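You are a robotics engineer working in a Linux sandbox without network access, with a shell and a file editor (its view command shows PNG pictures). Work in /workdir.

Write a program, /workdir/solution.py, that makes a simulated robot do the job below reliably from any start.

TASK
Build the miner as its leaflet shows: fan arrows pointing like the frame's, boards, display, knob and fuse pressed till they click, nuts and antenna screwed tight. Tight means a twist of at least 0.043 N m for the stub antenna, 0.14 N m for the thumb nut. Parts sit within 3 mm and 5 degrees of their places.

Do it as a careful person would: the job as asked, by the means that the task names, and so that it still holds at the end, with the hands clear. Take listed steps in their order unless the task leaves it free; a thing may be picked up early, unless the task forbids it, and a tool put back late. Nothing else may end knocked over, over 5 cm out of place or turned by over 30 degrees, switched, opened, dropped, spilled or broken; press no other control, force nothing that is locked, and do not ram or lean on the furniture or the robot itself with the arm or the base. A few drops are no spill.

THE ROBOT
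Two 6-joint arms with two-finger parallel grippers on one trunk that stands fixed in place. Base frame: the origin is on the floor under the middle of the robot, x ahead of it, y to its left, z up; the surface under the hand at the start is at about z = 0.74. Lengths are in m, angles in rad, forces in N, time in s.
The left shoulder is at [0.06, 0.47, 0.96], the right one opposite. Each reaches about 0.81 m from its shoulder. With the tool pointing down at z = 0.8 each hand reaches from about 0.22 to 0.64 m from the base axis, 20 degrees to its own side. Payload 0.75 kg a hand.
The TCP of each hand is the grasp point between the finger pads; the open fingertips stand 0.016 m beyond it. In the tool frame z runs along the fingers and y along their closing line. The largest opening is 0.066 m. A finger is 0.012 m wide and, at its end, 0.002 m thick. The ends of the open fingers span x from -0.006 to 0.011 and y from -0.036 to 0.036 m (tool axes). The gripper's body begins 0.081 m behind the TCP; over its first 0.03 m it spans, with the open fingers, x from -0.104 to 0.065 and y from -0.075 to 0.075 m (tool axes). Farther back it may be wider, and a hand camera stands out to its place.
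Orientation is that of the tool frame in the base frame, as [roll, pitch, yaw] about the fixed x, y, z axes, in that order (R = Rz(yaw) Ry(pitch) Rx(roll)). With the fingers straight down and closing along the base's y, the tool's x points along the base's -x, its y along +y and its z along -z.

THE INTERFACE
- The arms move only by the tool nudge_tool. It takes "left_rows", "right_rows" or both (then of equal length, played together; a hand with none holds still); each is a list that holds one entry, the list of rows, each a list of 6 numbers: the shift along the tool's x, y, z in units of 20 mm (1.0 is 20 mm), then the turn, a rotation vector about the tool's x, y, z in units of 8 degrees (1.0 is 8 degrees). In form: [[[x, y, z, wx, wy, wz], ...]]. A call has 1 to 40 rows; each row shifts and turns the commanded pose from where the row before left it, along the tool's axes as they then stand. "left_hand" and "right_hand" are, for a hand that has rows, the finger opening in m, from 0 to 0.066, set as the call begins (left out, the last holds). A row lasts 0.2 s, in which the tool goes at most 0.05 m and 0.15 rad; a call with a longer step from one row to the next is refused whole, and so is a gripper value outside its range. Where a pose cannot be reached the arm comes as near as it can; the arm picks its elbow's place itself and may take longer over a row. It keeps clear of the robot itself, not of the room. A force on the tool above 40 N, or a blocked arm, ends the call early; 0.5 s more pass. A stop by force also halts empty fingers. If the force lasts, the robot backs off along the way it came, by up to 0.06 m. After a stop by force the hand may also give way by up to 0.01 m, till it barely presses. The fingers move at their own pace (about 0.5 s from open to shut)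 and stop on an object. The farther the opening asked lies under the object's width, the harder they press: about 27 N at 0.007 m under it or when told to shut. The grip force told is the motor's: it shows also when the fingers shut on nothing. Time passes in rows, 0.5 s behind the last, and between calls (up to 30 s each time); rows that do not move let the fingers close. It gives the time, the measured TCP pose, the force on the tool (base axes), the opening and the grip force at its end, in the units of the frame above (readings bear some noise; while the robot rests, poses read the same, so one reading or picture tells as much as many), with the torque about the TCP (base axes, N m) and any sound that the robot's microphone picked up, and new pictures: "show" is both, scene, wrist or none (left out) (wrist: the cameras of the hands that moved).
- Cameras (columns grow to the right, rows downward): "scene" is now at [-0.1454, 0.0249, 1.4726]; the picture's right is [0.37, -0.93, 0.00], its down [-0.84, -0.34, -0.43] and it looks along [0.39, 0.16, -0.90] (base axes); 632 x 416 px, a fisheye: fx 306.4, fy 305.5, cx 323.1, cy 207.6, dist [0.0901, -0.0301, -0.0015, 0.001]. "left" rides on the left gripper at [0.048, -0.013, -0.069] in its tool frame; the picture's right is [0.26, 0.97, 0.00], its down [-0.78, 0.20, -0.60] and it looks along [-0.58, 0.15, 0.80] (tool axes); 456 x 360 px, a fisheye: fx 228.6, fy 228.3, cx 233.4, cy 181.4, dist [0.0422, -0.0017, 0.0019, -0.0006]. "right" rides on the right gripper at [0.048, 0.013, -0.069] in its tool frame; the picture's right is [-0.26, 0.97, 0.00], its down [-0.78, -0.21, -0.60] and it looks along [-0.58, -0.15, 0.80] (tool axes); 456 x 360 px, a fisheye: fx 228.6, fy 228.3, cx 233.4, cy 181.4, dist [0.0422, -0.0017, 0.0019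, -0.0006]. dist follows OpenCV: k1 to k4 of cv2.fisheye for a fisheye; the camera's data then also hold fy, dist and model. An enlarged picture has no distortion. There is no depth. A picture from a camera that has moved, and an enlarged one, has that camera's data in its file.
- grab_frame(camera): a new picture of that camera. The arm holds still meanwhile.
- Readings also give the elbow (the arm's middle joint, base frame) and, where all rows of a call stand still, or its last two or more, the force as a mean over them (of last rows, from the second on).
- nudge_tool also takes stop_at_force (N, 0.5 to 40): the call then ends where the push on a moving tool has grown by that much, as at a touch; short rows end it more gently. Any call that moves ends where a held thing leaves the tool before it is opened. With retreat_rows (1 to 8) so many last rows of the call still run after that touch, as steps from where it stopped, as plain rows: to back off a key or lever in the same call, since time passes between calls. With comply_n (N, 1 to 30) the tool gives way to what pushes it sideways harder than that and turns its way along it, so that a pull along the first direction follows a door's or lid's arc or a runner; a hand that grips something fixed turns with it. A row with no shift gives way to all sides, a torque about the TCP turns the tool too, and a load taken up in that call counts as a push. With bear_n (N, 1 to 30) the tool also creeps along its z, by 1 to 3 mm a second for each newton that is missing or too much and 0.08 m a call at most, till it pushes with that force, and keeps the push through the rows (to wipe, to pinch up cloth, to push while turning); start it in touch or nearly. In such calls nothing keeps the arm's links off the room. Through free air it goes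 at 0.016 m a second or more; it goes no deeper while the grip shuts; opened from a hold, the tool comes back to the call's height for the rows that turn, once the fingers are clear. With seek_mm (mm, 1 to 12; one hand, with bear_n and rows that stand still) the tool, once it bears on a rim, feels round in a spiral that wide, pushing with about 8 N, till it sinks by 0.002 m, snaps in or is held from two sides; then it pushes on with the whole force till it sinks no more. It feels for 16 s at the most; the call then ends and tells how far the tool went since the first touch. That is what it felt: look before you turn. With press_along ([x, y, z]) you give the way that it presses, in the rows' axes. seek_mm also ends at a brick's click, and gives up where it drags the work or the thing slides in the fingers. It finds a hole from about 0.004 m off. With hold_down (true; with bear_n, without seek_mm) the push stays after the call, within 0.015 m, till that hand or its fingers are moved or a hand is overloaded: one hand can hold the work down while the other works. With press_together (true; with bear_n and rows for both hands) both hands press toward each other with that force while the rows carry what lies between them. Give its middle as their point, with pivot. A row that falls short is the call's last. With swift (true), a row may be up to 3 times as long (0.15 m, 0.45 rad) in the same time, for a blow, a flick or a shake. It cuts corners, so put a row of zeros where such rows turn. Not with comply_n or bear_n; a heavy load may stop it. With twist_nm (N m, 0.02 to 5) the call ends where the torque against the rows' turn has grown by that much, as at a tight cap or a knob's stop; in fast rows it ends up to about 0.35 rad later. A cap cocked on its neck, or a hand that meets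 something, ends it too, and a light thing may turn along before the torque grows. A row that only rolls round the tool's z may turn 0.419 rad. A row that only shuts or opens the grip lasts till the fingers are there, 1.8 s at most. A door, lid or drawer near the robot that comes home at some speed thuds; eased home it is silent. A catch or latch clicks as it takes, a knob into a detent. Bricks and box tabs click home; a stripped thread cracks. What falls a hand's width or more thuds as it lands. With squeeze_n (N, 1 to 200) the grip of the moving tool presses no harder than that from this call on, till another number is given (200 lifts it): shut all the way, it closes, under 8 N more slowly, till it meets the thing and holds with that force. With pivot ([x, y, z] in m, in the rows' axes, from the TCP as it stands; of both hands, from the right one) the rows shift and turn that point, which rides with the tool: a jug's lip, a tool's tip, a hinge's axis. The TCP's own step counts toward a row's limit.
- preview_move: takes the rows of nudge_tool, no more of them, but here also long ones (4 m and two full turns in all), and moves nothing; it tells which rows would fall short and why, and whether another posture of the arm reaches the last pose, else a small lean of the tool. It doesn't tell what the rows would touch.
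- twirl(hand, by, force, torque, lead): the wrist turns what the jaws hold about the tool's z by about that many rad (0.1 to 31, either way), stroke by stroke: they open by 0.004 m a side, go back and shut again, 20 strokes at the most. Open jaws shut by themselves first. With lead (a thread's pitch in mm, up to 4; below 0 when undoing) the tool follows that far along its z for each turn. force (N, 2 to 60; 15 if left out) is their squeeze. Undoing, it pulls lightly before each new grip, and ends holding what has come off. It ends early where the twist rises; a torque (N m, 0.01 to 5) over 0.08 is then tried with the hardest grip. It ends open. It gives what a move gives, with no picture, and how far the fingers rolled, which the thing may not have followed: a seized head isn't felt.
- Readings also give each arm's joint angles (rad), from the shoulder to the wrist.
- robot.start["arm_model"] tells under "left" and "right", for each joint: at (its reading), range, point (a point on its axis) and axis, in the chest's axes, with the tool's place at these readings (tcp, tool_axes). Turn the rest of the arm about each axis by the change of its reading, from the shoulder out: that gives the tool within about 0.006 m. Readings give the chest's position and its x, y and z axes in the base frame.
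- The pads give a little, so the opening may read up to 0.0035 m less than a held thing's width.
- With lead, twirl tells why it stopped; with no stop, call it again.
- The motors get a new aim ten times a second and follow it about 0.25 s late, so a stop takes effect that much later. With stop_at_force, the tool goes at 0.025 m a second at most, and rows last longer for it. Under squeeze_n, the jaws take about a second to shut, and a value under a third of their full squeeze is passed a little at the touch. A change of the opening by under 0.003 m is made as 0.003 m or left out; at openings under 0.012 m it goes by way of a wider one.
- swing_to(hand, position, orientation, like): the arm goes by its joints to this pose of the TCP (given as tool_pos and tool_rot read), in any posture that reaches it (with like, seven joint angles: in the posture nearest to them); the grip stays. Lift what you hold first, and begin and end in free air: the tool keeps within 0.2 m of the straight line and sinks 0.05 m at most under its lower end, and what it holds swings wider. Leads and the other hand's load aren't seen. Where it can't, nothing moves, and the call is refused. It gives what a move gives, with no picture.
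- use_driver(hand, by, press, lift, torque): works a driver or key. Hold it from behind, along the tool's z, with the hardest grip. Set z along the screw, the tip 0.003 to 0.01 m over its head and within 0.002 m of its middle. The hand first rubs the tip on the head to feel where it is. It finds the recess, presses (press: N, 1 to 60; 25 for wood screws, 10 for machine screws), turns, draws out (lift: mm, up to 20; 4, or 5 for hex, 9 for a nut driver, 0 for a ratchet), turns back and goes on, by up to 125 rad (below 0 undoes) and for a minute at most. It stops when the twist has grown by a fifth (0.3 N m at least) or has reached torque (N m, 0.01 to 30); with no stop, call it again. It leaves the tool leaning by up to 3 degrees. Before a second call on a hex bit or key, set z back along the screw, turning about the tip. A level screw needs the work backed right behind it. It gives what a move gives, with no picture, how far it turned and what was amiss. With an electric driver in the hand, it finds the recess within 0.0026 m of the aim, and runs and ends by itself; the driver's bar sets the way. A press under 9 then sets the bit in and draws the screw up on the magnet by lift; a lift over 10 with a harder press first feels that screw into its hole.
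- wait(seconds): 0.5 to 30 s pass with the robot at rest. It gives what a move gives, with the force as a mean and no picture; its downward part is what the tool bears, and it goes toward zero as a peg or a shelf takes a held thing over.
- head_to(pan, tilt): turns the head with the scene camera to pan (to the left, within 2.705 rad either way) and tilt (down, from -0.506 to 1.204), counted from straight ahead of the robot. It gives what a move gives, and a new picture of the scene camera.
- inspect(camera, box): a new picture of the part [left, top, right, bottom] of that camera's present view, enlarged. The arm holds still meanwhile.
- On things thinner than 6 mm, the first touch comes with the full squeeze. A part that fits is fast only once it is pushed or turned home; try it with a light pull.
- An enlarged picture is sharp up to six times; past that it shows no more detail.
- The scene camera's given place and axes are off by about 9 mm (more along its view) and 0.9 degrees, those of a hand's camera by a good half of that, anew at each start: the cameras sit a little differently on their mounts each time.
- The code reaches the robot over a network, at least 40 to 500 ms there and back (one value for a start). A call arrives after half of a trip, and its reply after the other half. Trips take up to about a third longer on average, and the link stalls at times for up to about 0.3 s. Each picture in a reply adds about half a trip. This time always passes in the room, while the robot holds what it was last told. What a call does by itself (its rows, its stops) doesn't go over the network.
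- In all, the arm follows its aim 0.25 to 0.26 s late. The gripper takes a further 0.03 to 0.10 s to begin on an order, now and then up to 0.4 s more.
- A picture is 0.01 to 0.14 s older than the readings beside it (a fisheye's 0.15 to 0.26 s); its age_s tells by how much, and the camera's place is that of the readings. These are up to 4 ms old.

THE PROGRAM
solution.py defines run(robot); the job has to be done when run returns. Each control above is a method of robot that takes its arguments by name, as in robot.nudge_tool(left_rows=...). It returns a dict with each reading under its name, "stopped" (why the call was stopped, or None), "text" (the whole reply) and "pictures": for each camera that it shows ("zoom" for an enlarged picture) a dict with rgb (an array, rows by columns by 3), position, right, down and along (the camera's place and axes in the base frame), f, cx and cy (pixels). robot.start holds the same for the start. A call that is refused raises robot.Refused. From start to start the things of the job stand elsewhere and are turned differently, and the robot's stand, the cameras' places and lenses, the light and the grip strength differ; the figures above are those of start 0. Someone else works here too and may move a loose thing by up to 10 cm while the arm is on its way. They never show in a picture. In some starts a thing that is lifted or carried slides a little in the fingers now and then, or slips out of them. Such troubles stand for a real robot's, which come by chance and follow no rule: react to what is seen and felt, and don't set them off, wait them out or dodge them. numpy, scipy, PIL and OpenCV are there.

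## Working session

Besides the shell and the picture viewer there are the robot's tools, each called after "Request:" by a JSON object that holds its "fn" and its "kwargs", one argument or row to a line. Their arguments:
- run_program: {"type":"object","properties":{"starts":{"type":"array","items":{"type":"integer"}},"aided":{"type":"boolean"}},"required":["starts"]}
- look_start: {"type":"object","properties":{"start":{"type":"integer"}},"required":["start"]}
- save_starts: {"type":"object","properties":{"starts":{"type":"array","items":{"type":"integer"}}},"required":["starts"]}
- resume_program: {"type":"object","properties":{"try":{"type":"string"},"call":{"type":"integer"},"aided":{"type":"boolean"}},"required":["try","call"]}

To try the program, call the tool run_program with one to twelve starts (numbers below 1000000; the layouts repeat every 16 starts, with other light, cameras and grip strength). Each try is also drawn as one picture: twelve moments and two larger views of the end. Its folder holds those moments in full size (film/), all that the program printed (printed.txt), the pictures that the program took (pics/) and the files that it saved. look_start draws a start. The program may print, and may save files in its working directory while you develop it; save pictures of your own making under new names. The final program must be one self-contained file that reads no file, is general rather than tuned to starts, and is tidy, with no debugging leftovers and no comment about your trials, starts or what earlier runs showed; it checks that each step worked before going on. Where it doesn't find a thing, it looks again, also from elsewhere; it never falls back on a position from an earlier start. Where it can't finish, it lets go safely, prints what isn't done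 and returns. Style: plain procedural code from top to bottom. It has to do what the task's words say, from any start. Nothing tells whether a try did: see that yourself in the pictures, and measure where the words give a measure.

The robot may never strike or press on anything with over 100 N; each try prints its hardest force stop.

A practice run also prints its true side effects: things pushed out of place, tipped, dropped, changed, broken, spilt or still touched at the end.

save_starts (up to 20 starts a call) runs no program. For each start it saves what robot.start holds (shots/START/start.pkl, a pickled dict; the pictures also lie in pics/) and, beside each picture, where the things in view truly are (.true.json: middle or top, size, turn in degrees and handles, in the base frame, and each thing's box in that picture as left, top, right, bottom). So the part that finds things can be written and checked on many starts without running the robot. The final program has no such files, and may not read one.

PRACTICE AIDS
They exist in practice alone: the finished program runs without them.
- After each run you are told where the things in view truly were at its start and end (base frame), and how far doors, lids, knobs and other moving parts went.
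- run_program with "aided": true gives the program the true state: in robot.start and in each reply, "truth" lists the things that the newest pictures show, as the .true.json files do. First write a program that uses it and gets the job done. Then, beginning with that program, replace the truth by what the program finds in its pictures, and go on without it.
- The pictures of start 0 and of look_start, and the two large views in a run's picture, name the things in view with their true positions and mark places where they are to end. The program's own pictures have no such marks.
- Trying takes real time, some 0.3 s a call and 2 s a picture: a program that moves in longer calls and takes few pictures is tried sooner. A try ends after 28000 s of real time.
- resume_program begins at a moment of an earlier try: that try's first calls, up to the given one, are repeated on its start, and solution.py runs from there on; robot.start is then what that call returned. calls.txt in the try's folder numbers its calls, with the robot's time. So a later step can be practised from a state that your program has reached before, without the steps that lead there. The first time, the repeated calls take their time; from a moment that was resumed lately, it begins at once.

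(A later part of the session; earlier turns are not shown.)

```bash
cd /workdir && cat src/75_handle.py src/52_kinds.py
```

```text
# ---------------------------------------------------------------- picking up and setting down

def look_at(job, arm, thing):
    """Where a loose thing is, by the camera of the hand that is over it."""
    k = thing.kind
    height, level = (1.5, 0.7) if thing.rack or on_table(k, thing.T) is not thing.T else (3.5, 6)
    shot, T = shoot(job, arm.eye, apply(thing.T, thing.model.outline), 9), thing.T
    for slack in (12, 4) if shot else ():
        item = sought(thing.model, T, spread((slack / 2, slack / 2, height), (level, level, slack / 2)), slack)
        locate(job, arm, [shot], [item], known_things(job, [thing]))
        T = item.T
        if slack < 5 and item.score > 0.33 + 0.1 * min(norm(item.step[:3]) / MM, 1):
            turned = T @ at(R=rz(np.pi))
            return turned if k.name == "fan" and fits_better(shot, k.model, T, turned, hands(job)) else T
    forget(job, thing)
    shot = shoot(job, arm.eye, thing.T[:3, 3], 120)
    if shot:
        add_missing(job, sort_colours(shot))
    raise Trouble("the %s is not where it was" % k.name)


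def widest_opening(job, arm, T, width, most=20):
    """How wide the fingers are best opened about a thing at the tool pose T."""
    scene = obstacles(job)
    openings = [min(o, 66) for o in np.linspace(width + most, least_opening(width), 5)]
    rooms = [distances(carried(T, hand_dots(arm.side, round(o))[0]), scene).min() for o in openings]
    return next(o for o, room in zip(openings, rooms) if room > min(4 * MM, max(rooms) - 0.3 * MM))


def way_out(T):
    """The direction nearest to straight up in which the fingers slide off a thing."""
    return unit(UP - T[2, 1] * T[:3, 1])


def descend(job, arm, T, height, opening):
    """Brings the open fingers down round a thing to the tool pose T, after lining them up `height` over it."""
    way, tips = way_out(T), FINGERTIPS[:3, 3] + np.array([[-10, 0, 0], [10, 0, 0]]) * MM
    line(job, arm, shifted(T, (height + 10) * MM * way), opening=opening)
    arm.bias = np.zeros(6)
    arrive(job, arm, shifted(T, height * MM * way), tips, 1.2)
    for k in range(3):
        glide(job, arm, posture(arm, moved(T, arm.bias)))
        aside, over = lack(arm, T, tips)
        log('    descend', k, round(over, 1), round(aside, 1))  #D
        if k == 2 or (aside < 1.6 and -1.2 < over < 0.9):
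            return
        arm.bias = np.clip(arm.bias + 0.8 * gap(tool(arm), T), -MOST_BIAS, MOST_BIAS)
        nudge(job, arm, height * way)


def take_hold(job, plan):
    """Brings a hand to a loose thing and shuts the fingers on it."""
    arm, thing, k = plan.arm, plan.thing, plan.thing.kind
    grasp, width, height = k.grasps[plan.grasp], k.widths[plan.grasp], clearance(thing)
    T = thing.T @ plan.start @ grasp
    over = posture(arm, shifted(T, height * MM * way_out(T)))
    make_way(job, arm, [over, posture(arm, T)])
    travel(job, arm, over, calm=True, opening=widest_opening(job, arm, true_tool(arm, over), width, 45))
    seen = look_at(job, arm, thing)
    shift = gap(thing.T, seen)
    if thing.rack:
        move_group([thing.rack] + racked(job, thing.rack), shifted(thing.rack.T, shift[:3]))
    thing.T = on_table(k, seen)
    if len(k.turns) > 2:
        seen = pose(seen[:3, 3], rz(-shift[5]) @ thing.T[:3, :3])
    elif thing.rack:
        seen = pose(seen[:3, 3], rz(heading(seen)))
    T = seen @ plan.start @ grasp
    if norm(shift[3:]) > 45 * DEG or np.isinf(strain(arm, T)):
        raise Trouble("the %s lies otherwise than it seemed to" % k.name)
    skew = abs(np.sin(heading(plan.start))) * (len(k.turns) <= 2)
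    opening = widest_opening(job, arm, shifted(T, (thing.T - seen)[:3, 3]), width + 24 * skew)
    descend(job, arm, T, height - 15, opening)
    actual = gap(pose(), inv(T) @ tool(arm))
    set_fingers(job, arm, 0)
    log('  gripped', k.name, round(arm.opening, 1), 'of', width, arm.squeeze, mmdeg(actual))  #D
    if not max(width - 4.5, 0.35) < arm.opening < width + 1.5:
        let_go(job, arm, opening, height)
        raise Trouble("the fingers missed the %s" % k.name)
    arm.width, arm.grasp, arm.grip = width, plan.grasp, inv(grasp @ moved(pose(), actual * (1, 0, 1, 0, 1, 0)))


def pick(job, plan):
    arm, thing = plan.arm, plan.thing
    arm.failed[thing.name, plan.grasp] += 1
    take_hold(job, plan)
    arm.failed[thing.name, plan.grasp] -= 1
    arm.held, thing.state, thing.rack = thing, "held", None
    lift_clear(job, arm, 38)


def lift_clear(job, arm, least):
    """Raises a hand straight up, by `least` millimetres or as much more as it takes to be free."""
    heights = np.arange(least, 125, 12)
    postures = posture(arm, raised(true_tool(arm, arm.goal), heights))
    room = np.where(leeway(arm, postures) > -0.05, np.minimum(arm_room(job, arm, postures), 9 * MM), -np.inf)
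    if heights[room.argmax()]:
        line(job, arm, raised(true_tool(arm, arm.goal), heights[room.argmax()]), pace=6)


def draw_rack(job, plan, shift):
    """Slides a rack over the table by one of the parts that stand in it."""
    arm, rack = plan.arm, plan.thing.rack
    take_hold(job, plan)
    start = tool(arm)
    line(job, arm, shifted(true_tool(arm, arm.goal), shift), pace=2.5)
    move_group([rack] + racked(job, rack), shifted(rack.T, (tool(arm) - start)[:3, 3]))
    let_go(job, arm, least_opening(arm.width), clearance(plan.thing))


def let_go(job, arm, opening, height):
    arm.held = None
    set_fingers(job, arm, opening, rows=3)
    line(job, arm, shifted(tool(arm), height * MM * way_out(tool(arm))), pace=6)


def in_hand(arm, looseness=1):
    doubt = spread((2 * looseness, 1, 2 * looseness), (1, 3 * looseness, 1), tool(arm)[:3, :3])
    return sought(arm.held.model, tool(arm) @ arm.grip, doubt, 6 * looseness)


def set_down(job, arm, spot):
    thing = arm.held
    over = posture(arm, raised(spot, 28) @ inv(arm.grip))
    make_way(job, arm, [over, posture(arm, spot @ inv(arm.grip))])
    travel(job, arm, over, pace=1.0, calm=True)
    part = in_hand(arm)
    shots = [shoot(job, eye, apply(part.T, thing.model.outline)) for eye in (arm.eye, job.head)]
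    locate(job, arm, [s for s in shots if s], [part])
    if part.score > 0.4:
        arm.grip = inv(tool(arm)) @ part.T
    T = spot @ inv(arm.grip)
    sunk = max(0, (true_tool(arm, arm.goal) - tool(arm))[2, 3] / MM)
    line(job, arm, raised(T, 6 + sunk), raised(T, sunk - 4), pace=4)
    line(job, arm, raised(T, -3), pace=2)
    thing.T, thing.state = pose((*(tool(arm) @ arm.grip)[:2, 3], spot[2, 3]), spot[:3, :3]), "loose"
    let_go(job, arm, widest_opening(job, arm, T, arm.width, 14), clearance(thing))


# ---------------------------------------------------------------- fitting a part

def measure(job, work, part, slack):
    """Looks at a part and at its seat with all three cameras. Gives the part's pose on the seat."""
    k, base = work.thing.kind, work.base
    mouth = raised(work.local @ work.seat, min(k.depth, max(0, (part.T - work.local @ work.seat)[2, 3] / MM)))
    points = np.vstack([apply(part.T, k.model.outline), apply(mouth, k.model.outline[::2])])
    shots = [shoot(job, eye, points, 26) for eye in (other(job, work.arm).eye, job.head, work.arm.eye)]
    others = [t for t in miner(job) if t is not work.thing]
    whole = model([s for t in others if t is base or t.kind.base == base.name for s in placed(t.model, inv(base.T) @ t.T)])
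    around = [(t.model, t.T) for t in others if t is not base and t.kind.base != base.name]
    target = sought(whole, base.T, spread((slack / 3, slack / 3, 1), (0.3, 0.3, slack / 6)), slack)
    for _ in range(2):
        locate(job, work.arm, [s for s in shots if s], [part, target], around)
        if max(norm(item.step[:3]) / MM + norm(item.step[3:]) / DEG for item in (part, target)) < 2.5:
            break
        part.slack = target.slack = 3
    job.doubt = 4 if target.score > 0.36 else 10
    if target.score <= 0.36:
        raise Trouble("the %s is not where it was" % base.name)
    move_group(miner(job), target.T @ inv(base.on_frame))
    work.local = target.T
    return inv(work.local @ work.seat) @ part.T


def measure_held(job, work):
    """Finds how the part sits in the hand, where it may have slid, and gives its pose on the seat."""
    arm, k = work.arm, work.thing.kind
    for looseness in (1, 3):
        part = in_hand(arm, looseness)
        placed_at = measure(job, work, part, job.doubt)
        if part.score > 0.5:
            break
    if part.score < 0.33:
        raise Trouble("the %s is not seen in the hand" % k.name)
    log('  grip change', mmdeg(gap(pose(), inv(tool(arm) @ arm.grip) @ part.T)), 'on seat', mmdeg(gap(pose(), placed_at)))  #D
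    if len(k.turns) > 2:
        upright = (tool(arm) @ arm.grip)[:3, :3]
        turned = log_rot(upright.T @ part.T[:3, :3])
        part.T = pose(part.T[:3, 3], upright @ exp_rot(turned * (1, 1, 0) * (norm(turned[:2]) > 3 * DEG)))
    arm.grip = inv(tool(arm)) @ part.T
    return placed_at


def over_seat(work, mm):
    """The tool pose that holds the part so high over its seat."""
    return raised(work.local @ work.seat, mm) @ inv(work.arm.grip)


def pin_errors(k, placed_at):
    """How far the worst pin is beside its place, and how high the highest is over it, in millimetres."""
    error = (apply(placed_at, k.pins) - k.pins) / MM
    return norm(error[:, :2]).max(), error[:, 2].max()


def has_entered(k, placed_at):
    aside, height = pin_errors(k, placed_at)
    log('  poked', aside, height - k.depth)  #D
    return aside < min(1.8, 0.2 + 0.8 * (k.depth - height)) and height < k.depth - 0.8


def dip_in(job, work, offset):
    """Lines the held part up over its seat and dips it in gently. Tells whether it is seen to have entered."""
    arm, k = work.arm, work.thing.kind
    gripping = k.push and k.depth < 20
    dip = 1.5 if gripping else 4.5 if k.depth > 20 else 3
    T = shifted(over_seat(work, k.depth + 2.5), offset)
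    arrive(job, arm, T, apply(arm.grip, k.pins), 0.5)
    nudge(job, arm, ((T - tool(arm))[2, 3] / MM - 2.5 - dip) * UP)
    if gripping:
        bear(job, arm, arm.q, -9 * UP, rest=2)
    log('  poke', offset / MM, pin_errors(k, inv(work.local @ work.seat) @ tool(arm) @ arm.grip), arm.force)  #D
    return has_entered(k, measure_held(job, work))


def goes_home(job, work):
    """Takes a part that has entered down to its seat, unless it is screwed there. Tells whether it got there."""
    k = work.thing.kind
    if k.twist:
        return True
    rest = lower(job, work, k.drop)
    return rest < 9 and press(job, work) if k.push else rest < 2.4


def insert(job, work):
    """Puts the held part in, feeling round for the place if it does not go in where it is seen to belong.

    If it enters but keeps stopping short, it is left there to be taken in another grasp."""
    arm, thing, k = work.arm, work.thing, work.thing.kind
    arm.bias, balks = np.zeros(6), 0
    for attempt, radius in enumerate((0, 0, 0, 0, 0.8, 0.8, 0.8, 1.2, 1.2, 1.5, 1.5)):
        entered = dip_in(job, work, radius * MM * rz(2.4 * attempt)[0])
        if entered and goes_home(job, work):
            return
        balks += entered
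        if entered and balks > 1 and has_entered(k, measure_held(job, work)):
            thing.T, thing.state, thing.rack = work.base.T @ inv(work.local) @ tool(arm) @ arm.grip, "loose", miner(job)[0]
            let_go(job, arm, least_opening(arm.width), max(clearance(thing), 40))
            break
        line(job, arm, raised(true_tool(arm, arm.goal), (over_seat(work, k.depth + 7) - tool(arm))[2, 3] / MM), pace=5, calm=entered)
        if entered:
            measure_held(job, work)
    arm.failed[k.name, arm.grasp] += 3
    raise Trouble("the %s does not go in" % k.name)


def lower(job, work, height):
    """Slides the held part down in its guides. Gives how much it lacks of being `height` over its seat."""
    arm = work.arm
    while True:
        left = (tool(arm) - over_seat(work, height))[2, 3] / MM
        step = min(left, 22)
        if left < 0.6:
            return left
        glide(job, arm, posture(arm, moved(over_seat(work, height + left - step - 0.5), arm.bias)))
        rest = (tool(arm) - over_seat(work, height))[2, 3] / MM
        log('  lower', round(left, 1), '->', round(rest, 1), mmdeg(gap(over_seat(work, height), tool(arm))), arm.force)  #D
        if step == left or rest > left - step + 5:
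            return rest


def press(job, work):
    """Pushes down, harder and harder, till it clicks. Tells whether it has."""
    arm, q = work.arm, work.arm.q.copy()
    for force in np.arange(10, work.thing.kind.push + 1, 6):
        sunk = posture(arm, raised(true_tool(arm, q), (tool(arm) - true_tool(arm, q))[2, 3] / MM))
        stopped = bear(job, arm, sunk, -force * UP, rest=2)["stopped"]
        log('  press', force, mmdeg(gap(true_tool(arm, q), tool(arm))), arm.force, job.clicks > work.clicks)  #D
        if stopped or job.clicks > work.clicks:
            break
    if arm.sure:
        arm.goal, arm.lead = posture(arm, raised(true_tool(arm, q), (tool(arm) - true_tool(arm, q))[2, 3] / MM)), np.zeros(6)
        bear(job, arm, arm.goal, 0 * UP)
    return job.clicks > work.clicks


def rolled(arm, q, angle):
    """The posture q with the wrist at `angle`, counted in the direction that tightens a thread."""
    return np.r_[q[:5], -arm.side * angle]


def hold_down(job, arm, work, busy):
    """Sets a hand's shut fingers on the deck, away from the seat, so that the miner cannot slide or turn.

    Tells whether there was room for that."""
    spots = [(x, y, 2) for x in (-76, -50, 0, 50, 76) for y in (-36, -12, 12)] + [(x, 30, 27.9) for x in (-26, 26)]
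    spots = apply(work.local, np.array(spots) * MM)
    n, yaw, lean = (a.ravel() for a in np.meshgrid(range(len(spots)), np.arange(0, 360, 20) * DEG, np.arange(-45, 46, 15) * DEG))
    T = pose(spots[n] + 5 * MM * np.abs(np.sin(lean))[:, None] * UP, pointing_down(yaw, lean)) @ inv(FINGERTIPS)
    cost = np.maximum(strain(arm, T), strain(arm, raised(T, 30))) + (0.15 / norm(spots[n] - (work.local @ work.seat)[:3, 3])) ** 2
    away = norm((T @ at(z=-120))[:, :2, 3] - (work.local @ work.seat)[:2, 3])
    order = [i for i in np.argsort(cost) if np.isfinite(cost[i]) and away[i] > 0.15]
    for first in range(0, len(order), 40):
        batch = T[order[first:first + 40]]
        room = arm_room(job, arm, posture(arm, raised(batch, 10)), 0, busy)
        if room.max() > 7 * MM:
            T = batch[np.minimum(room, 8 * MM).argmax()]
            log('  hold down', (inv(work.local) @ T @ FINGERTIPS)[:3, 3] / MM, T[:3, 2], room.max() / MM, first)  #D
            set_fingers(job, arm, 0, rows=2)
            travel(job, arm, posture(arm, raised(T, 30)))
            glide(job, arm, posture(arm, raised(T, 6)))
            glide(job, arm, posture(arm, raised(T, -2)))
            bear(job, arm, arm.q, -12 * UP)
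            return True
    log('  NO HELPER')  #D
    travel(job, arm, PARKED)
    return False


def on_thread(work, place):
    """The pose of the part that is being screwed down, on the upright axis through `place`."""
    k = work.thing.kind
    return raised(pose((*place[:2, 3], (work.local @ work.seat)[2, 3])), max(k.run - work.turned, 0) * k.pitch / (2 * np.pi))


def round_thread(work, place, angle):
    """The tool pose that holds that part with the wrist at `angle`."""
    yaw = heading(true_tool(work.arm, rolled(work.arm, work.arm.q, angle)))
    return on_thread(work, place) @ at(R=rz(yaw)) @ work.thing.kind.grasps[0]


def grip_again(job, work, angle):
    """Lets go of a part that is on its thread, turns the wrist back to `angle` and takes it again. Gives its pose."""
    arm, k = work.arm, work.thing.kind
    for attempt in range(3):
        part = sought(k.model, on_thread(work, tool(arm) @ arm.grip), spread((3, 3, 0.7 + attempt), 0.3), 8 + 4 * attempt)
        set_fingers(job, arm, arm.width + 16, rows=2)
        shots = [shoot(job, eye, apply(part.T, k.model.outline), 14) for eye in (arm.eye, job.head)[:attempt + 1]]
        locate(job, arm, [s for s in shots if s], [part])
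        if part.score < 0.35:
            continue
        height = (part.T - work.local @ work.seat)[2, 3] / MM
        if height > 2:
            work.turned = min(work.turned, k.run - (height - 2) * 2 * np.pi / k.pitch)
        T = round_thread(work, part.T, angle)
        log('    nut off home', (part.T - work.local @ work.seat)[:3, 3] / MM)  #D
        glide(job, arm, posture(arm, moved(T, arm.bias)))
        aside, over = lack(arm, T, FINGERTIPS[None, :3, 3])
        if aside > 1.5 or not -1.5 < over < 2:
            arrive(job, arm, T, FINGERTIPS[None, :3, 3], 1.2)
        set_fingers(job, arm, 0, rows=3)
        arm.grip = inv(k.grasps[0])
        if arm.opening > arm.width - 3:
            return part.T
    raise Trouble("the %s is not on its thread" % k.name)


def turn_on(job, work, place, step):
    """Turns the gripped part on by an angle, about the upright through `place`. Gives the twist that the wrist then feels."""
    arm = work.arm
    work.turned += step
    glide(job, arm, posture(arm, moved(raised(round_thread(work, place, step - arm.side * arm.goal[5]), -1), arm.bias)))
    log('    turned', round(work.turned, 1), arm.twist, arm.opening, arm.force)  #D
    return arm.twist


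def spin_down(job, work):
    """Turns the part as far as the wrist goes or the thread surely runs free, and notes the twist of that."""
    step = min(STROKE + work.arm.side * work.arm.goal[5], work.thing.kind.run - 2 - work.turned)
    pieces = int(step / 2) + 1
    work.idle += [turn_on(job, work, work.local @ work.seat, step / pieces) for _ in range(pieces)]


def tighten(job, work, place):
    """Turns the part on in a few short steps. Tells whether it has resisted, till the pads slipped round it or nearly so."""
    arm, twists = work.arm, []
    while len(twists) < 6 and arm.sure and arm.opening > arm.width - 2.4:
        twists.append(turn_on(job, work, place, 0.45))
        rise = np.interp(work.turned - work.thing.kind.run, (6, 16), (0.07, 0.02))
        if len(twists) > 2 and np.mean(twists[-3:]) > np.clip(np.median(work.idle), 0.04, 0.08) + rise:
            return True
    return False


def screw(job, work):
    """Turns a part down its thread till it has resisted the hardest grip twice running."""
    arm, k, helper = work.arm, work.thing.kind, other(job, work.arm)
    sweep = [rolled(arm, arm.q, angle) for angle in np.linspace(-STROKE, STROKE, 9)]
    make_way(job, arm, sweep)
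    work.turned, work.idle, firm = 0.0, [0.05], 0
    spin_down(job, work)
    holding = hold_down(job, helper, work, sweep)
    arm.held = None
    forget(job, work.thing)
    stage(job, 'held', work)  #D
    for _ in range(30):
        if holding and not helper.sure:
            glide(job, helper, helper.goal)
            bear(job, helper, helper.q, -12 * UP)
        if work.turned < k.run - 2.4:
            grip_again(job, work, -STROKE)
            spin_down(job, work)
        else:
            firm = firm + 1 if tighten(job, work, grip_again(job, work, -1.4)) else 0
        if firm == 2:
            break
    set_fingers(job, arm, arm.width + 16, rows=2)
    nudge(job, helper, 30 * UP)
    if firm < 2:
        raise Stuck("the %s does not get tight" % k.name)
    job.things.append(work.thing)


def leave_fitted(job, work):
    """Lets go of a part on its seat and looks whether it stays there."""
    arm, thing, k = work.arm, work.thing, work.thing.kind
    thing.T, thing.on_frame = work.base.T @ work.seat, work.base.on_frame @ work.seat
    thing.state, thing.place, thing.rack = "fitted", work.place, miner(job)[0]
    let_go(job, arm, widest_opening(job, arm, thing.T @ inv(arm.grip), arm.width, 12), max(clearance(thing), 40))
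    part = sought(k.model, work.local @ work.seat, spread(2.5, 2), 7)
    placed_at = measure(job, work, part, 10 if k.twist else 4)
    log('  FITTED', k.name, mmdeg(gap(pose(), placed_at)), round(part.score, 2))  #D
    top = k.pins * (1, 1, 0) + k.model.high * UP
    if not (k.push or k.twist) and part.score > 0.45 and norm(apply(placed_at, top) - top).max() > (3 + thing.refits) * MM:
        thing.T, thing.state, thing.refits = part.T, "loose", thing.refits + 1
        raise Trouble("the %s does not sit right" % k.name)


def fit_part(job, plan):
    arm, thing, k = plan.arm, plan.thing, plan.thing.kind
    base = fitted(job, k.base)[0]
    work = Record(arm=arm, thing=thing, base=base, local=base.T, place=plan.place, seat=k.seats[plan.place] @ plan.turned)
    busy = [posture(arm, over_seat(work, mm)) for mm in (k.depth + 12, 0, k.depth / 2, k.depth + 40)]
    make_way(job, arm, busy)
    travel(job, arm, posture(arm, over_seat(work, k.depth + 30)), pace=1.0, rest=0)
    line(job, arm, over_seat(work, k.depth + 14), pace=5, calm=True)
    watch(job, other(job, arm), apply(raised(work.local @ work.seat, k.depth + 5), k.pins), busy)
    work.clicks = job.clicks
    stage(job, 'hover', work)  #D
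    measure_held(job, work)
    insert(job, work)
    if k.twist:
        screw(job, work)
    leave_fitted(job, work)
# ---------------------------------------------------------------- how each part is held and where it belongs

LEANS = (0, -10, 10, -20, 20, -30, 30, -38, 38, -46, 46)


def grasps(width, x, y, z, closings, leans=LEANS, ahead=0.0, lying=pose(), fine=True):
    """Grasps with the fingertips over (x, y) and their lowest corner at the height z of a part at the pose `lying`.

    Those that are not `fine` serve only to move it on the table."""
    return [(inv(lying) @ at(x, y, z + 5 * abs(np.sin(lean * DEG)), pointing_down(yaw * DEG, lean * DEG))
             @ at(ahead) @ inv(FINGERTIPS), width, fine) for yaw in closings for lean in leans]


def kind(name, m, holds, turns=1, base=None, seats=(), depth=0, pins=((0, 0, 0),), drop=0, rests=(pose(),), push=0, twist=0,
         run=0, pitch=0.8):
    """A sort of part, which looks the same after each of `turns` even turns and lies on the table at the poses `rests`.

    It goes to the `seats` on its `base`, where its `pins` enter `depth` millimetres higher up. There it is let go
    `drop` millimetres short, or it needs a push or a twist."""
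    poses, widths, fine = map(np.array, zip(*holds))
    return Record(name=name, model=m, dots=dotted(m, 6), grasps=poses, widths=widths, fine=fine, base=base,
                  seats=np.array(seats), turns=at(R=rz(np.arange(turns) * 2 * np.pi / turns)), depth=depth,
                  pins=np.array(pins) * MM, drop=drop, rests=rests, push=push, twist=twist, run=run, pitch=pitch)


FUSE_FLAT = at(0, 12.5, 2.5, rx(90 * DEG))
DISPLAY_AT_REST = at(0, 0, -2.1, rx(21.3 * DEG))
KINDS = {k.name: k for k in (
    kind("frame", FRAME, grasps(7.6, 0, 0, 9, (0, 180), LEANS[:5])),
    kind("fan", FAN, grasps(20, 0, 0, 45, (90, -90)), 1, "frame", [at(a * 66.55, 0, 14) for a in BOTH], 70,
         ((0, -30, 0), (0, 30, 0)), drop=1),
    kind("fan guard", GUARD, grasps(2.5, 0, 0, 59, (0,), LEANS[:7]), 2, "frame",
         [at(a * 80.7, 0, 14, rz(90 * DEG)) for a in BOTH], 70, ((-32, 0, 0), (32, 0, 0)), drop=4, rests=()),
    kind("hash board", BOARD, grasps(1.7, -5, 0, 51, (0, 180), LEANS[:5]), 1, "frame", [at(0, y, 10.5) for y in (0, 22, -22)], 36.4,
         ((-51, 0, 7), (51, 0, 7)), rests=(), push=34),
    kind("bus bar", BAR, grasps(12, 0, 0, 1.5, (0,)) + grasps(60, 0, 0, 1.5, (90,), fine=False), 2, "frame", [at(a * 30, 0, 74.8, rz(90 * DEG)) for a in BOTH], 7.7,
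         ((-22, 0, 0), (22, 0, 0))),
    kind("side panel", PANEL, grasps(3.2, 0, 0, 63, (0,), LEANS[:9]), 2, "frame", [at(0, a * 39.5, 6.2) for a in BOTH], 77.8,
         ((-60, 0, 0), (60, 0, 0)), drop=2, rests=()),
    kind("deck", DECK, grasps(7.6, 0, 30, 14, (0, 180)), 1, "frame", [at(0, 0, 84)], 8.4, ((-70, -38, 0), (70, 38, 0))),
    kind("thumb nut", NUT, grasps(19.8, 0, 0, 5.5, (0,), ahead=1.5), 18, "deck", [at(a * 70, a * 38, 2) for a in BOTH], 6.4,
         twist=0.14, run=36),
    kind("control board", CONTROL, grasps(6, -10, 6, 2.6, (0, 180), LEANS[:7])
         + grasps(16.4, -10, 6, 2.6, (90, -90), fine=False) + grasps(6, -10, 6, 2.6, (0, 180), LEANS[7:], fine=False), 1, "deck", [at(-6, -16, 8.4)], 4.1,
         ((-28, 16, 0), (28, -16, 0)), push=30),
    kind("display", DISPLAY, grasps(36, 0, 3, 4.5, (90, -90))
         + grasps(20, 0, -2.8, 1.5, (0, 180), lying=DISPLAY_AT_REST, fine=False), 1, "control board", [at(-10, 0, 3.2)], 5.6,
         ((-6, 6, 0), (6, 6, 0)), rests=(DISPLAY_AT_REST,), push=30),
    kind("knob", KNOB, grasps(15.8, 0, 0, 3, (0,), ahead=1), 18, "control board", [at(20, 2, 8)], 9.1, push=30),
    kind("antenna", ANTENNA, grasps(12.6, 0, 0, 11, (0,), ahead=1.5), 18, "deck", [at(-64, 24, 5)], 5.3, twist=0.043, run=18),
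    kind("fuse", FUSE, grasps(5, 0, 0, 9, (0,), LEANS[:5]) + grasps(19.1, 0, 0, 9, (90,), LEANS[:5])
         + grasps(19.1, 0, -0.5, 0.9, (90, -90), lying=FUSE_FLAT) + grasps(18.7, 0, 3, 0.7, (0, 180), lying=FUSE_FLAT, fine=False),
         2, "deck", [at(59, -22, 5.5)], 6.5, ((-7, 0, 0), (7, 0, 0)),
         rests=(FUSE_FLAT,), push=30))}
```

```bash
cd /workdir && cat src/66_find.py src/68_stock.py
```

```text
# ---------------------------------------------------------------- finding things anywhere in a picture

PALETTE = {"mat": (105, 125, 100), "black": (40, 41, 40), "grey": (85, 88, 80), "white": (190, 190, 172),
           "green": (34, 80, 48), "teal": (35, 85, 71), "blue": (35, 60, 115), "gold": (144, 109, 38),
           "yellow": (226, 192, 24), "orange": (170, 90, 43), "red": (126, 50, 45)}
SHADES = list(PALETTE)
ALIKE = np.eye(len(SHADES))
for pair in (("black", "grey"), ("grey", "white"), ("green", "teal"), ("green", "black"), ("blue", "black"),
             ("gold", "yellow"), ("gold", "orange"), ("gold", "white"), ("red", "white")):
    ALIKE[SHADES.index(pair[0]), SHADES.index(pair[1])] = 0.6 if "grey" in pair or "yellow" in pair else 0.3
ALIKE = np.maximum(ALIKE, ALIKE.T)


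def chroma(rgb):
    light = np.log(np.asarray(rgb, np.float32) + 4)
    return light[..., ::2] - light[..., 1:2]


def shades(rgb):
    """The number of the palette's colour that each colour is nearest to."""
    c = chroma(rgb)
    off = np.stack([((c - chroma(colour)) ** 2).sum(-1) for colour in PALETTE.values()], axis=-1)
    off[..., 0] *= 1.6
    off[..., [1, 3]] = np.inf
    nearest, light = off.argmin(-1), rgb.max(-1)
    neutral = (nearest == 2) | ((nearest == 0) & ((light < 42) | (light > 185)))
    return np.where(neutral, 1 + (light > 58) + (light > 122), nearest).astype(np.uint8)


def brush(shot, mm):
    return np.ones((int(mm / shot.grain) | 1,) * 2, np.uint8)


def sort_colours(shot):
    """Names the colour of each pixel, taking the green mat as the measure for the light, and marks the backdrop."""
    rgb = cv2.GaussianBlur(shot.rgb.astype(np.float32), (0, 0), 0.9)
    uv = np.argwhere(np.ones(shot.size // 6)) * 6
    x, y, _ = on_level(shot, uv, TABLE).T
    table = rgb[tuple(uv[(x > 0.25) & (x < 0.62) & (np.abs(y) < 0.62)].T[::-1])]
    if len(table) > 100:
        greenness = -chroma(table).sum(1)
        rgb *= MAT / np.median(table[greenness >= np.percentile(greenness, 55)], axis=0).clip(10)
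    shot.shades = np.vstack([shades(rows) for rows in np.array_split(rgb, 24)])
    shot.grain = grain(shot, on_level(shot, shot.size / 2, TABLE)[0])
    pale = np.isin(shot.shades, [SHADES.index("white"), SHADES.index("red")]).astype(np.uint8)
    cv2.drawContours(pale, cv2.findContours(pale, cv2.RETR_EXTERNAL, cv2.CHAIN_APPROX_SIMPLE)[0], -1, 1, -1)
    shot.backdrop = cv2.dilate(cv2.erode(pale, brush(shot, 120), borderValue=0), brush(shot, 128)) > 0
    return shot


def cover(shot, scene, wanted=None):
    """A mask of what a scene covers, or of its solids that may show in one of the `wanted` shades."""
    mask = np.zeros(shot.size[::-1], np.uint8)
    for m, T in scene:
        for s in m.solids:
            points = np.vstack([np.linspace(s.starts, s.ends, 12).reshape(-1, 3)] if m is STAND else [s.corners])
            points = apply(T, points)[apply(inv(shot.T) @ T, points)[:, 2] > 0.02]
            if len(points) and (wanted is None or (not s.clear and ALIKE[shades(s.colour), wanted].max() > 0.5)):
                cv2.fillConvexPoly(mask, cv2.convexHull(np.round(np.clip(pixels(shot, points), -2e4, 2e4)).astype(np.int32)), 1)
    return cv2.dilate(mask, brush(shot, 6)) > 0


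def pixel_grid(shot, m, T, count, margin=0.0):
    corners = pixels(shot, apply(T, m.outline + margin * MM * np.sign(m.outline - m.middle) * (1, 1, 0)))
    low, high = np.clip(corners.min(0), 0, shot.size - 1), np.clip(corners.max(0), 0, shot.size - 1)
    step = max(1, int(np.sqrt(np.prod(high - low) / count)))
    return np.mgrid[int(low[0]):int(high[0]) + 1:step, int(low[1]):int(high[1]) + 1:step].reshape(2, -1).T


def likeness(shot, m, T, known):
    """How well the colours fit a thing, how much of it is in sight, and how much of its surroundings is mat."""
    uv = pixel_grid(shot, m, T, 5000, 10)
    _, colour, owner = cast([(m, T), *known], shot, uv.astype(float))
    seen, own = shot.shades[uv[:, 1], uv[:, 0]], owner == 0
    expected = shades(colour[own])
    agree = [ALIKE[s, seen[own][expected == s]].mean() for s in np.unique(expected)]
    weights = np.sqrt([np.sum(expected == s) for s in np.unique(expected)])
    whole = np.sum(cast([(m, T)], shot, uv.astype(float))[2] == 0)
    return (weights @ agree / (weights.sum() + 1e-9), own.sum() / (whole + 1e-9),
            (np.sum(seen[owner < 0] == 0) + 10) / (np.sum(owner < 0) + 10))


def fits_better(shot, m, first, second, known):
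    """Whether the second of two poses fits better in those pixels where they would look different."""
    uv = pixel_grid(shot, m, first, 12000)
    (_, a, own_a), (_, b, own_b) = (cast([(m, T), *known], shot, uv.astype(float)) for T in (first, second))
    change = tones(b) - tones(a)
    differ = (norm(change) > 0.15) & (own_a <= 0) & (own_b <= 0)
    if differ.sum() < 4:
        return False
    seen, change = shot.tones[uv[differ, 1], uv[differ, 0]], change[differ]
    return np.sum((seen - seen.mean(0)) * (change - change.mean(0))) > 0


def seeds(shot, look, known):
    """Pixels about which there is much of a thing's colour that no known thing accounts for."""
    wanted = [SHADES.index(name) for name in look.shades]
    mask = np.isin(shot.shades, wanted) & ~cover(shot, known, wanted) & ~shot.backdrop
    k = max(1, int(look.patch / shot.grain / 8))
    small = cv2.resize(np.dstack([mask, shot.shades == 0]).astype(np.float32), None, fx=1 / k, fy=1 / k, interpolation=cv2.INTER_AREA)
    width = look.patch / shot.grain / k
    density = cv2.GaussianBlur(small[..., 0], (0, 0), 0.4 * width)
    mat = cv2.GaussianBlur(small[..., 1], (0, 0), width + 6 / shot.grain / k)
    peaks = np.argwhere((density >= cv2.dilate(density, np.ones((int(width) | 1,) * 2))) & (density > look.least) & (mat > 0.03))
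    peaks = peaks[np.argsort(-(np.minimum(density, 3 * look.least) * mat)[tuple(peaks.T)])]
    uv = (peaks[:, ::-1] + 0.5) * k - 0.5
    x, y, _ = on_level(shot, uv, TABLE + look.anchor[2] * MM).T
    return uv[(x > 0.15) & (x < 0.82) & (np.abs(y) < 0.66)][:6 + 2 * look.count]


def looseness(look):
    return spread((8, 8, 1 + look.tipping / 2), (0.5 + look.tipping, 0.5 + look.tipping, 8))


def slid(shot, look, T, reach, known):
    """The best pose, with its score, that a thing gets by sliding up to `reach` millimetres at its height."""
    small = coarse(shot, T[:3, 3], look.size / 45)
    for score, found in slide(look.model, T, small, int(reach / grain(small, T[:3, 3])) + 2, known):
        ray = found[:3, 3] - shot.T[:3, 3]
        return score, shifted(found, ray * (T[2, 3] - found[2, 3]) / ray[2])
    return 0.0, T


def judged(shot, look, prior, known):
    """The pose near `prior` that fits the picture's edges, with a mark for edges, colours and surroundings."""
    found = Record(T=prior)
    for pixel in (look.size / 45, look.size / 45, look.size / 90, 0.3, 0.3):
        found = snap(look.model, found.T, coarse(shot, prior[:3, 3], pixel), prior, looseness(look), 4, known, count=400)
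    ray, sunk = found.T[:3, 3] - shot.T[:3, 3], TABLE - apply(found.T, look.model.corners)[:, 2].min()
    found.T = shifted(found.T, ray * max(sunk, 0) / ray[2])
    found.colours, found.in_sight, found.on_mat = likeness(shot, look.model, found.T, known)
    found.mark = np.sqrt(found.score * found.colours) * min(found.in_sight / 0.3, 0.75 + found.in_sight / 4, found.on_mat / 0.25)
    return found


def best_pose(shot, look, uv, known):
    """The pose of a thing that best explains the picture about a pixel."""
    place, tries = on_level(shot, uv, TABLE + look.anchor[2] * MM)[0], []
    for rest in look.rests:
        for yaw in np.arange(0, look.sweep, 15) * DEG:
            T = pose((*place[:2], TABLE), rz(yaw)) @ at(*-np.array(look.anchor) * (1, 1, 0)) @ rest
            tries.append((*slid(shot, look, T, look.reach, known), rest))
    small = coarse(shot, place, look.size / 45)
    tries = [(snap(look.model, T, small, T, looseness(look), 6, known, count=300).score, T, rest)
             for _, T, rest in sorted(tries, key=lambda t: -t[0])[:8]]
    found, rest = max(((judged(shot, look, T, known), rest) for _, T, rest in sorted(tries, key=lambda t: -t[0])[:3]),
                      key=lambda t: t[0].mark)
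    if look.sweep == 360 and found.mark > 0.35:
        half_turn = inv(rest) @ at(R=rz(np.pi)) @ rest
        turned = judged(shot, look, slid(shot, look, found.T @ half_turn, 10, known)[1], known)
        close = abs(turned.mark - found.mark) < 0.1
        if fits_better(shot, look.model, found.T, turned.T, known) if close else turned.mark > found.mark:
            return turned
    return found


def search(shot, look, known, count):
    """Up to `count` poses of a sort of thing in a picture whose colours have been sorted."""
    poses = []
    for found in sorted((best_pose(shot, look, uv, known) for uv in seeds(shot, look, known)), key=lambda f: -f.mark):
        if found.mark > 0.3: log('   seen', look.name, mmdeg(gap(pose(), found.T))[:3], round(heading(found.T) / DEG), round(tilt(found.T) / DEG), np.round([found.mark, found.score, found.colours, found.in_sight, found.on_mat], 2))  #D
        inside = distances(apply(found.T, look.model.middle), known + [(look.model, T) for T in poses]) < -1 * MM
        if found.mark > look.enough and len(poses) < count and not inside:
            poses.append(found.T)
    return poses


RACKED = {"board rack": (BOARD_RACK, [("hash board", at(0, y + 0.7, 5, rx(2.8 * DEG))) for y in (-36, 0, 36)]),
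          "panel rack": (PANEL_RACK, [("fan guard", at(0, y, 5)) for y in (-42, -14)] + [("side panel", at(0, y, 5)) for y in (14, 42)])}


def filled(name):
    rack, parts = RACKED[name]
    return model(rack.solids + [s for part, T in parts for s in placed(KINDS[part].model, T)])


def looks_of(name, m, names, patch, least, anchor, reach, sweep=360, rests=None, tipping=0, count=1, enough=0.55):
    """How to find a thing: patches of the shades `names`, `patch` millimetres wide, lie within `reach` of its point `anchor`."""
    rests = rests or (KINDS[name].rests if name in KINDS else (pose(),))
    return Record(name=name, model=m, shades=names.split(), patch=patch, least=least, anchor=anchor, reach=reach, sweep=sweep,
                  rests=rests, tipping=tipping, count=count, enough=enough, size=norm(m.high - m.low) / MM)


LOOKS = {look.name: look for look in (
    looks_of("frame", FRAME, "green", 60, 0.08, (0, 0, 8), 30, enough=0.45),
    looks_of("board rack", filled("board rack"), "gold", 110, 0.008, (0, 0, 66), 40, enough=0.38),
    looks_of("panel rack", filled("panel rack"), "teal", 80, 0.04, (0, 28, 80), 20, enough=0.38),
    looks_of("deck", DECK, "white grey", 90, 0.2, (0, 0, 8), 35, rests=(at(z=6),), tipping=7),
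    looks_of("fan", FAN, "white", 45, 0.15, (0, 0, 45), 25, count=2),
    looks_of("control board", CONTROL, "red", 40, 0.15, (0, 0, 5), 14, rests=(at(z=3),), tipping=10),
    looks_of("holder", HOLDER, "orange", 70, 0.3, (0, 0, 4), 25, enough=0.6),
    looks_of("deck cradle", DECK_CRADLE, "orange", 70, 0.15, (0, 0, 3), 40, 180),
    looks_of("control cradle", CONTROL_CRADLE, "orange", 30, 0.2, (0, 0, 5), 14, 180),
    looks_of("bus bar", BAR, "orange", 30, 0.12, (0, 0, 6), 20, 180, count=2),
    looks_of("display", DISPLAY, "blue", 24, 0.06, (0, 0, 7), 10),
    looks_of("thumb nut", NUT, "gold", 18, 0.15, (0, 0, 9), 9, 1, count=2),
    looks_of("fuse", FUSE, "yellow gold", 14, 0.1, (0, 0, 8), 14, rests=(FUSE_FLAT, at(z=6), at(z=3.5, R=rx(20 * DEG)))),
    looks_of("antenna", ANTENNA, "black grey", 24, 0.15, (0, 0, 28), 22, 1),
    looks_of("knob", KNOB, "black grey white", 14, 0.2, (0, 0, 6), 12, 1, enough=0.62))}


# ---------------------------------------------------------------- keeping track of what lies where

def new_thing(name, T):
    k = KINDS.get(name)
    return Record(name=name, kind=k, model=(k or LOOKS[name]).model, T=on_table(k, T) if k else T, state="loose",
                  on_frame=pose(), rack=None, refits=0)


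def on_table(k, T):
    """The pose in which a thing seen at T rests on the bare table, or T itself if it lies on something."""
    for rest in k.rests:
        for turned in k.turns[:2]:
            upright = T @ inv(rest @ turned)
            if tilt(upright) < 3 * DEG and abs(upright[2, 3] - TABLE) < 4 * MM:
                return pose((*upright[:2, 3], TABLE), rz(heading(upright))) @ rest @ turned
    return T


def loose(job, name):
    return [t for t in job.things if t.name == name and t.state == "loose"]


def fitted(job, name):
    return [t for t in job.things if t.name == name and t.state == "fitted"]


def racked(job, rack):
    """The parts that stand in a rack, or in the frame."""
    return [t for t in job.things if t.rack is rack]


def miner(job):
    return [t for frame in fitted(job, "frame") for t in [frame] + racked(job, frame)]


def lacking(job, name):
    """How many things of a sort have not been found."""
    return (LOOKS[name].count if name in LOOKS else len(KINDS[name].seats)) - sum(t.name == name for t in job.things)


def forget(job, thing):
    job.things = [t for t in job.things if t is not thing]


def in_view(job, skip=()):
    return [(STAND, pose())] + hands(job) + known_things(job, skip)


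def check_known(job, shot):
    """Follows the loose things that have shifted a little, and forgets those that have gone."""
    for thing in [t for t in job.things if t.state == "loose" and t.name in LOOKS and not t.rack]:
        look, known = LOOKS[thing.name], in_view(job, [thing])
        found = judged(shot, look, slid(shot, look, thing.T, 12, known)[1], known)
        shift = norm(pixels(shot, apply(found.T, look.model.outline)) - pixels(shot, apply(thing.T, look.model.outline))).mean()
        if found.mark > look.enough and shift * shot.grain > 5 and look.sweep > 1:
            thing.T = new_thing(thing.name, found.T).T
        elif found.mark > look.enough and shift * shot.grain > 5:
            thing.T = pose((*found.T[:2, 3], thing.T[2, 3]), thing.T[:3, :3])
        elif found.mark < 0.6 * look.enough and likeness(shot, look.model, thing.T, known)[1] > 0.6:
            log('  gone', thing.name, found.mark)  #D
            forget(job, thing)


def move_group(group, T):
    """Takes over a new pose of the first of some things that stand together on the table."""
    change = pose((*T[:2, 3], 0), rz(heading(T) - heading(group[0].T))) @ pose((*-group[0].T[:2, 3], 0))
    for thing in group:
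        thing.T = change @ thing.T


def check_group(job, shot, group):
    """Follows things that stand together, as the miner's or a rack's do, if they have been pushed elsewhere."""
    origin, known = group[0].T, in_view(job, group)
    look = looks_of("", model([s for t in group for s in placed(t.model, inv(origin) @ t.T)]), "", 0, 0, (0, 0, 0), 120, enough=0.42)
    found = judged(shot, look, slid(shot, look, origin, 12, known)[1], known)
    if found.mark < look.enough:
        found = max(found, best_pose(shot, look, pixels(shot, origin[:3, 3]), known), key=lambda f: f.mark)
    log('  group', group[0].name, mmdeg(gap(origin, found.T)), found.mark)  #D
    if found.mark > 0.3 and norm(apply(found.T, look.model.outline) - apply(origin, look.model.outline)).max() > 6 * MM:
        move_group(group, found.T)
        job.doubt = 10


def racks(job):
    return [t for t in job.things if t.state == "fixed"]


def niches(job, k):
    """The empty places in the racks and in the miner that a part of this sort can drop into, each with its rack."""
    places = [(rack.T @ T, rack) for rack in racks(job) for name, T in RACKED[rack.name][1] if name == k.name]
    places += [(raised(base.T @ seat, 3 * bool(k.push or k.twist)), miner(job)[0]) for base in fitted(job, k.base) for seat in k.seats]
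    return [(T, rack) for T, rack in places if all(norm((t.T - T)[:3, 3]) > 8 * MM for t in job.things if t.kind is k)]


def check_niches(job, shot, k):
    for T, rack in niches(job, k):
        found = fit(k.model, T, spread(2, 1.5), shot, 5, in_view(job))
        log('   niche', k.name, mmdeg(gap(T, found.T)), round(found.score, 2), found.count)  #D
        if lacking(job, k.name) and found.score > 0.45 and found.count > 60 and norm((found.T - T)[:3, 3]) < 6 * MM:
            job.things.append(new_thing(k.name, T))
            job.things[-1].rack = rack


def add_missing(job, shot):
    for look in LOOKS.values():
        for T in search(shot, look, in_view(job), lacking(job, look.name)) if lacking(job, look.name) else ():
            job.things.append(new_thing(look.name, T))
            if look.name in RACKED:
                unpack(job, job.things[-1])
    for k in KINDS.values():
        if k.base and lacking(job, k.name) and (k.name in job.lost or not k.rests):
            check_niches(job, shot, k)


def unpack(job, rack):
    """Takes a rack apart into itself and the parts that stand in it."""
    rack.model, parts = RACKED[rack.name]
    rack.T, rack.state = pose((*rack.T[:2, 3], TABLE), rz(heading(rack.T))), "fixed"
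    for name, T in parts:
        job.things.append(new_thing(name, rack.T @ T))
        job.things[-1].rack = rack


def walls(outline):
    """Tall boxes, leaning back as the leaflet does, behind those sides of an outline that face the robot."""
    boxes = []
    for a, b in zip(outline, np.roll(outline, -1, axis=0)):
        length, along = norm(b - a) / MM, unit(b - a)
        if length > 30 and along[1] < -0.6:
            boxes.append((model([box(WHITE, 0, length, 0, 120, 0, 280)]), pose((*a, TABLE), rz(np.arctan2(along[1], along[0])) @ rx(-18 * DEG))))
    return boxes


def map_the_rest(job, shot):
    """Puts boxes round whatever else stands on the mat, and notes the places that the picture does not make clear."""
    places = np.moveaxis(np.mgrid[0.2:0.84:0.004, -0.66:0.66:0.004, TABLE:TABLE + 0.5][..., 0], 0, -1)
    uv = pixels(shot, places).astype(np.float32)
    mat, hidden = (cv2.remap(mask.astype(np.uint8), uv, None, cv2.INTER_NEAREST) for mask in (shot.shades == 0, cover(shot, in_view(job))))
    table = cv2.fillConvexPoly(np.zeros_like(mat), cv2.convexHull(cv2.findNonZero(cv2.erode(mat, np.ones((5, 5))))), 1)
    strange = cv2.morphologyEx(table & ~mat & ~hidden & 1, cv2.MORPH_OPEN, np.ones((3, 3)))
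    job.scenery, job.strange = [], []
    for contour in cv2.findContours(strange, cv2.RETR_EXTERNAL, cv2.CHAIN_APPROX_SIMPLE)[0]:
        points = places[contour[:, 0, 1], contour[:, 0, 0], :2].astype(np.float32)
        if points[:, 0].max() > 0.78:
            job.scenery += walls(cv2.approxPolyDP(cv2.convexHull(points), 0.008, True)[:, 0])
        else:
            (x, y), (length, width), angle = cv2.minAreaRect(points / np.float32(MM))
            job.scenery.append((model([box(WHITE, -length / 2, length / 2, -width / 2, width / 2, 0, 12)]), at(x, y, TABLE / MM, rz(angle * DEG))))
            job.strange.append((x * MM, y * MM, TABLE))
    blind = raised(pose(places[::5, ::5][(table & hidden)[::5, ::5] > 0]), 8)[:, :3, 3]
    job.blind = blind[(distances(blind, obstacles(job)) > 8 * MM) & (np.abs(blind[:, 0] - 0.5) < 0.25)]


def survey(job):
    """Parks the arms and brings the list of things up to date by the head's camera."""
    park(job)
    shot = sort_colours(panorama(job))
    groups = [[rack] + racked(job, rack) for rack in racks(job)]
    for group in filter(None, groups + [miner(job)]):
        check_group(job, shot, group)
    check_known(job, shot)
    add_missing(job, shot)
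    map_the_rest(job, shot)
    job.surveyed = True
    log_survey(job, shot)  #D


def look_around(job, name):
    """Looks with the hands' cameras where the head sees badly, till no thing of this sort is lacking."""
    likely = job.strange + [apply(T, KINDS[name].model.middle) for T, _ in (niches(job, KINDS[name]) if name in KINDS else ())]
    places = np.array([*np.repeat(np.reshape(likely, (-1, 3)), 20, axis=0), *job.blind])
    while len(places) and lacking(job, name):
        near = norm(places[:, None] - places) < 0.1
        near = near[near.sum(1).argmax()]
        points, places = np.unique(places[near], axis=0), places[~near]
        arm = job.arms[int(points[:, 1].mean() < 0)]
        watch(job, arm, points[::len(points) // 8 + 1], [other(job, arm).q], 70, (0.22, 0.27, 0.33))
        shot = shoot(job, arm.eye, points, 70)
        if shot:
            add_missing(job, sort_colours(shot))
            log_survey(job, shot)  #D
```

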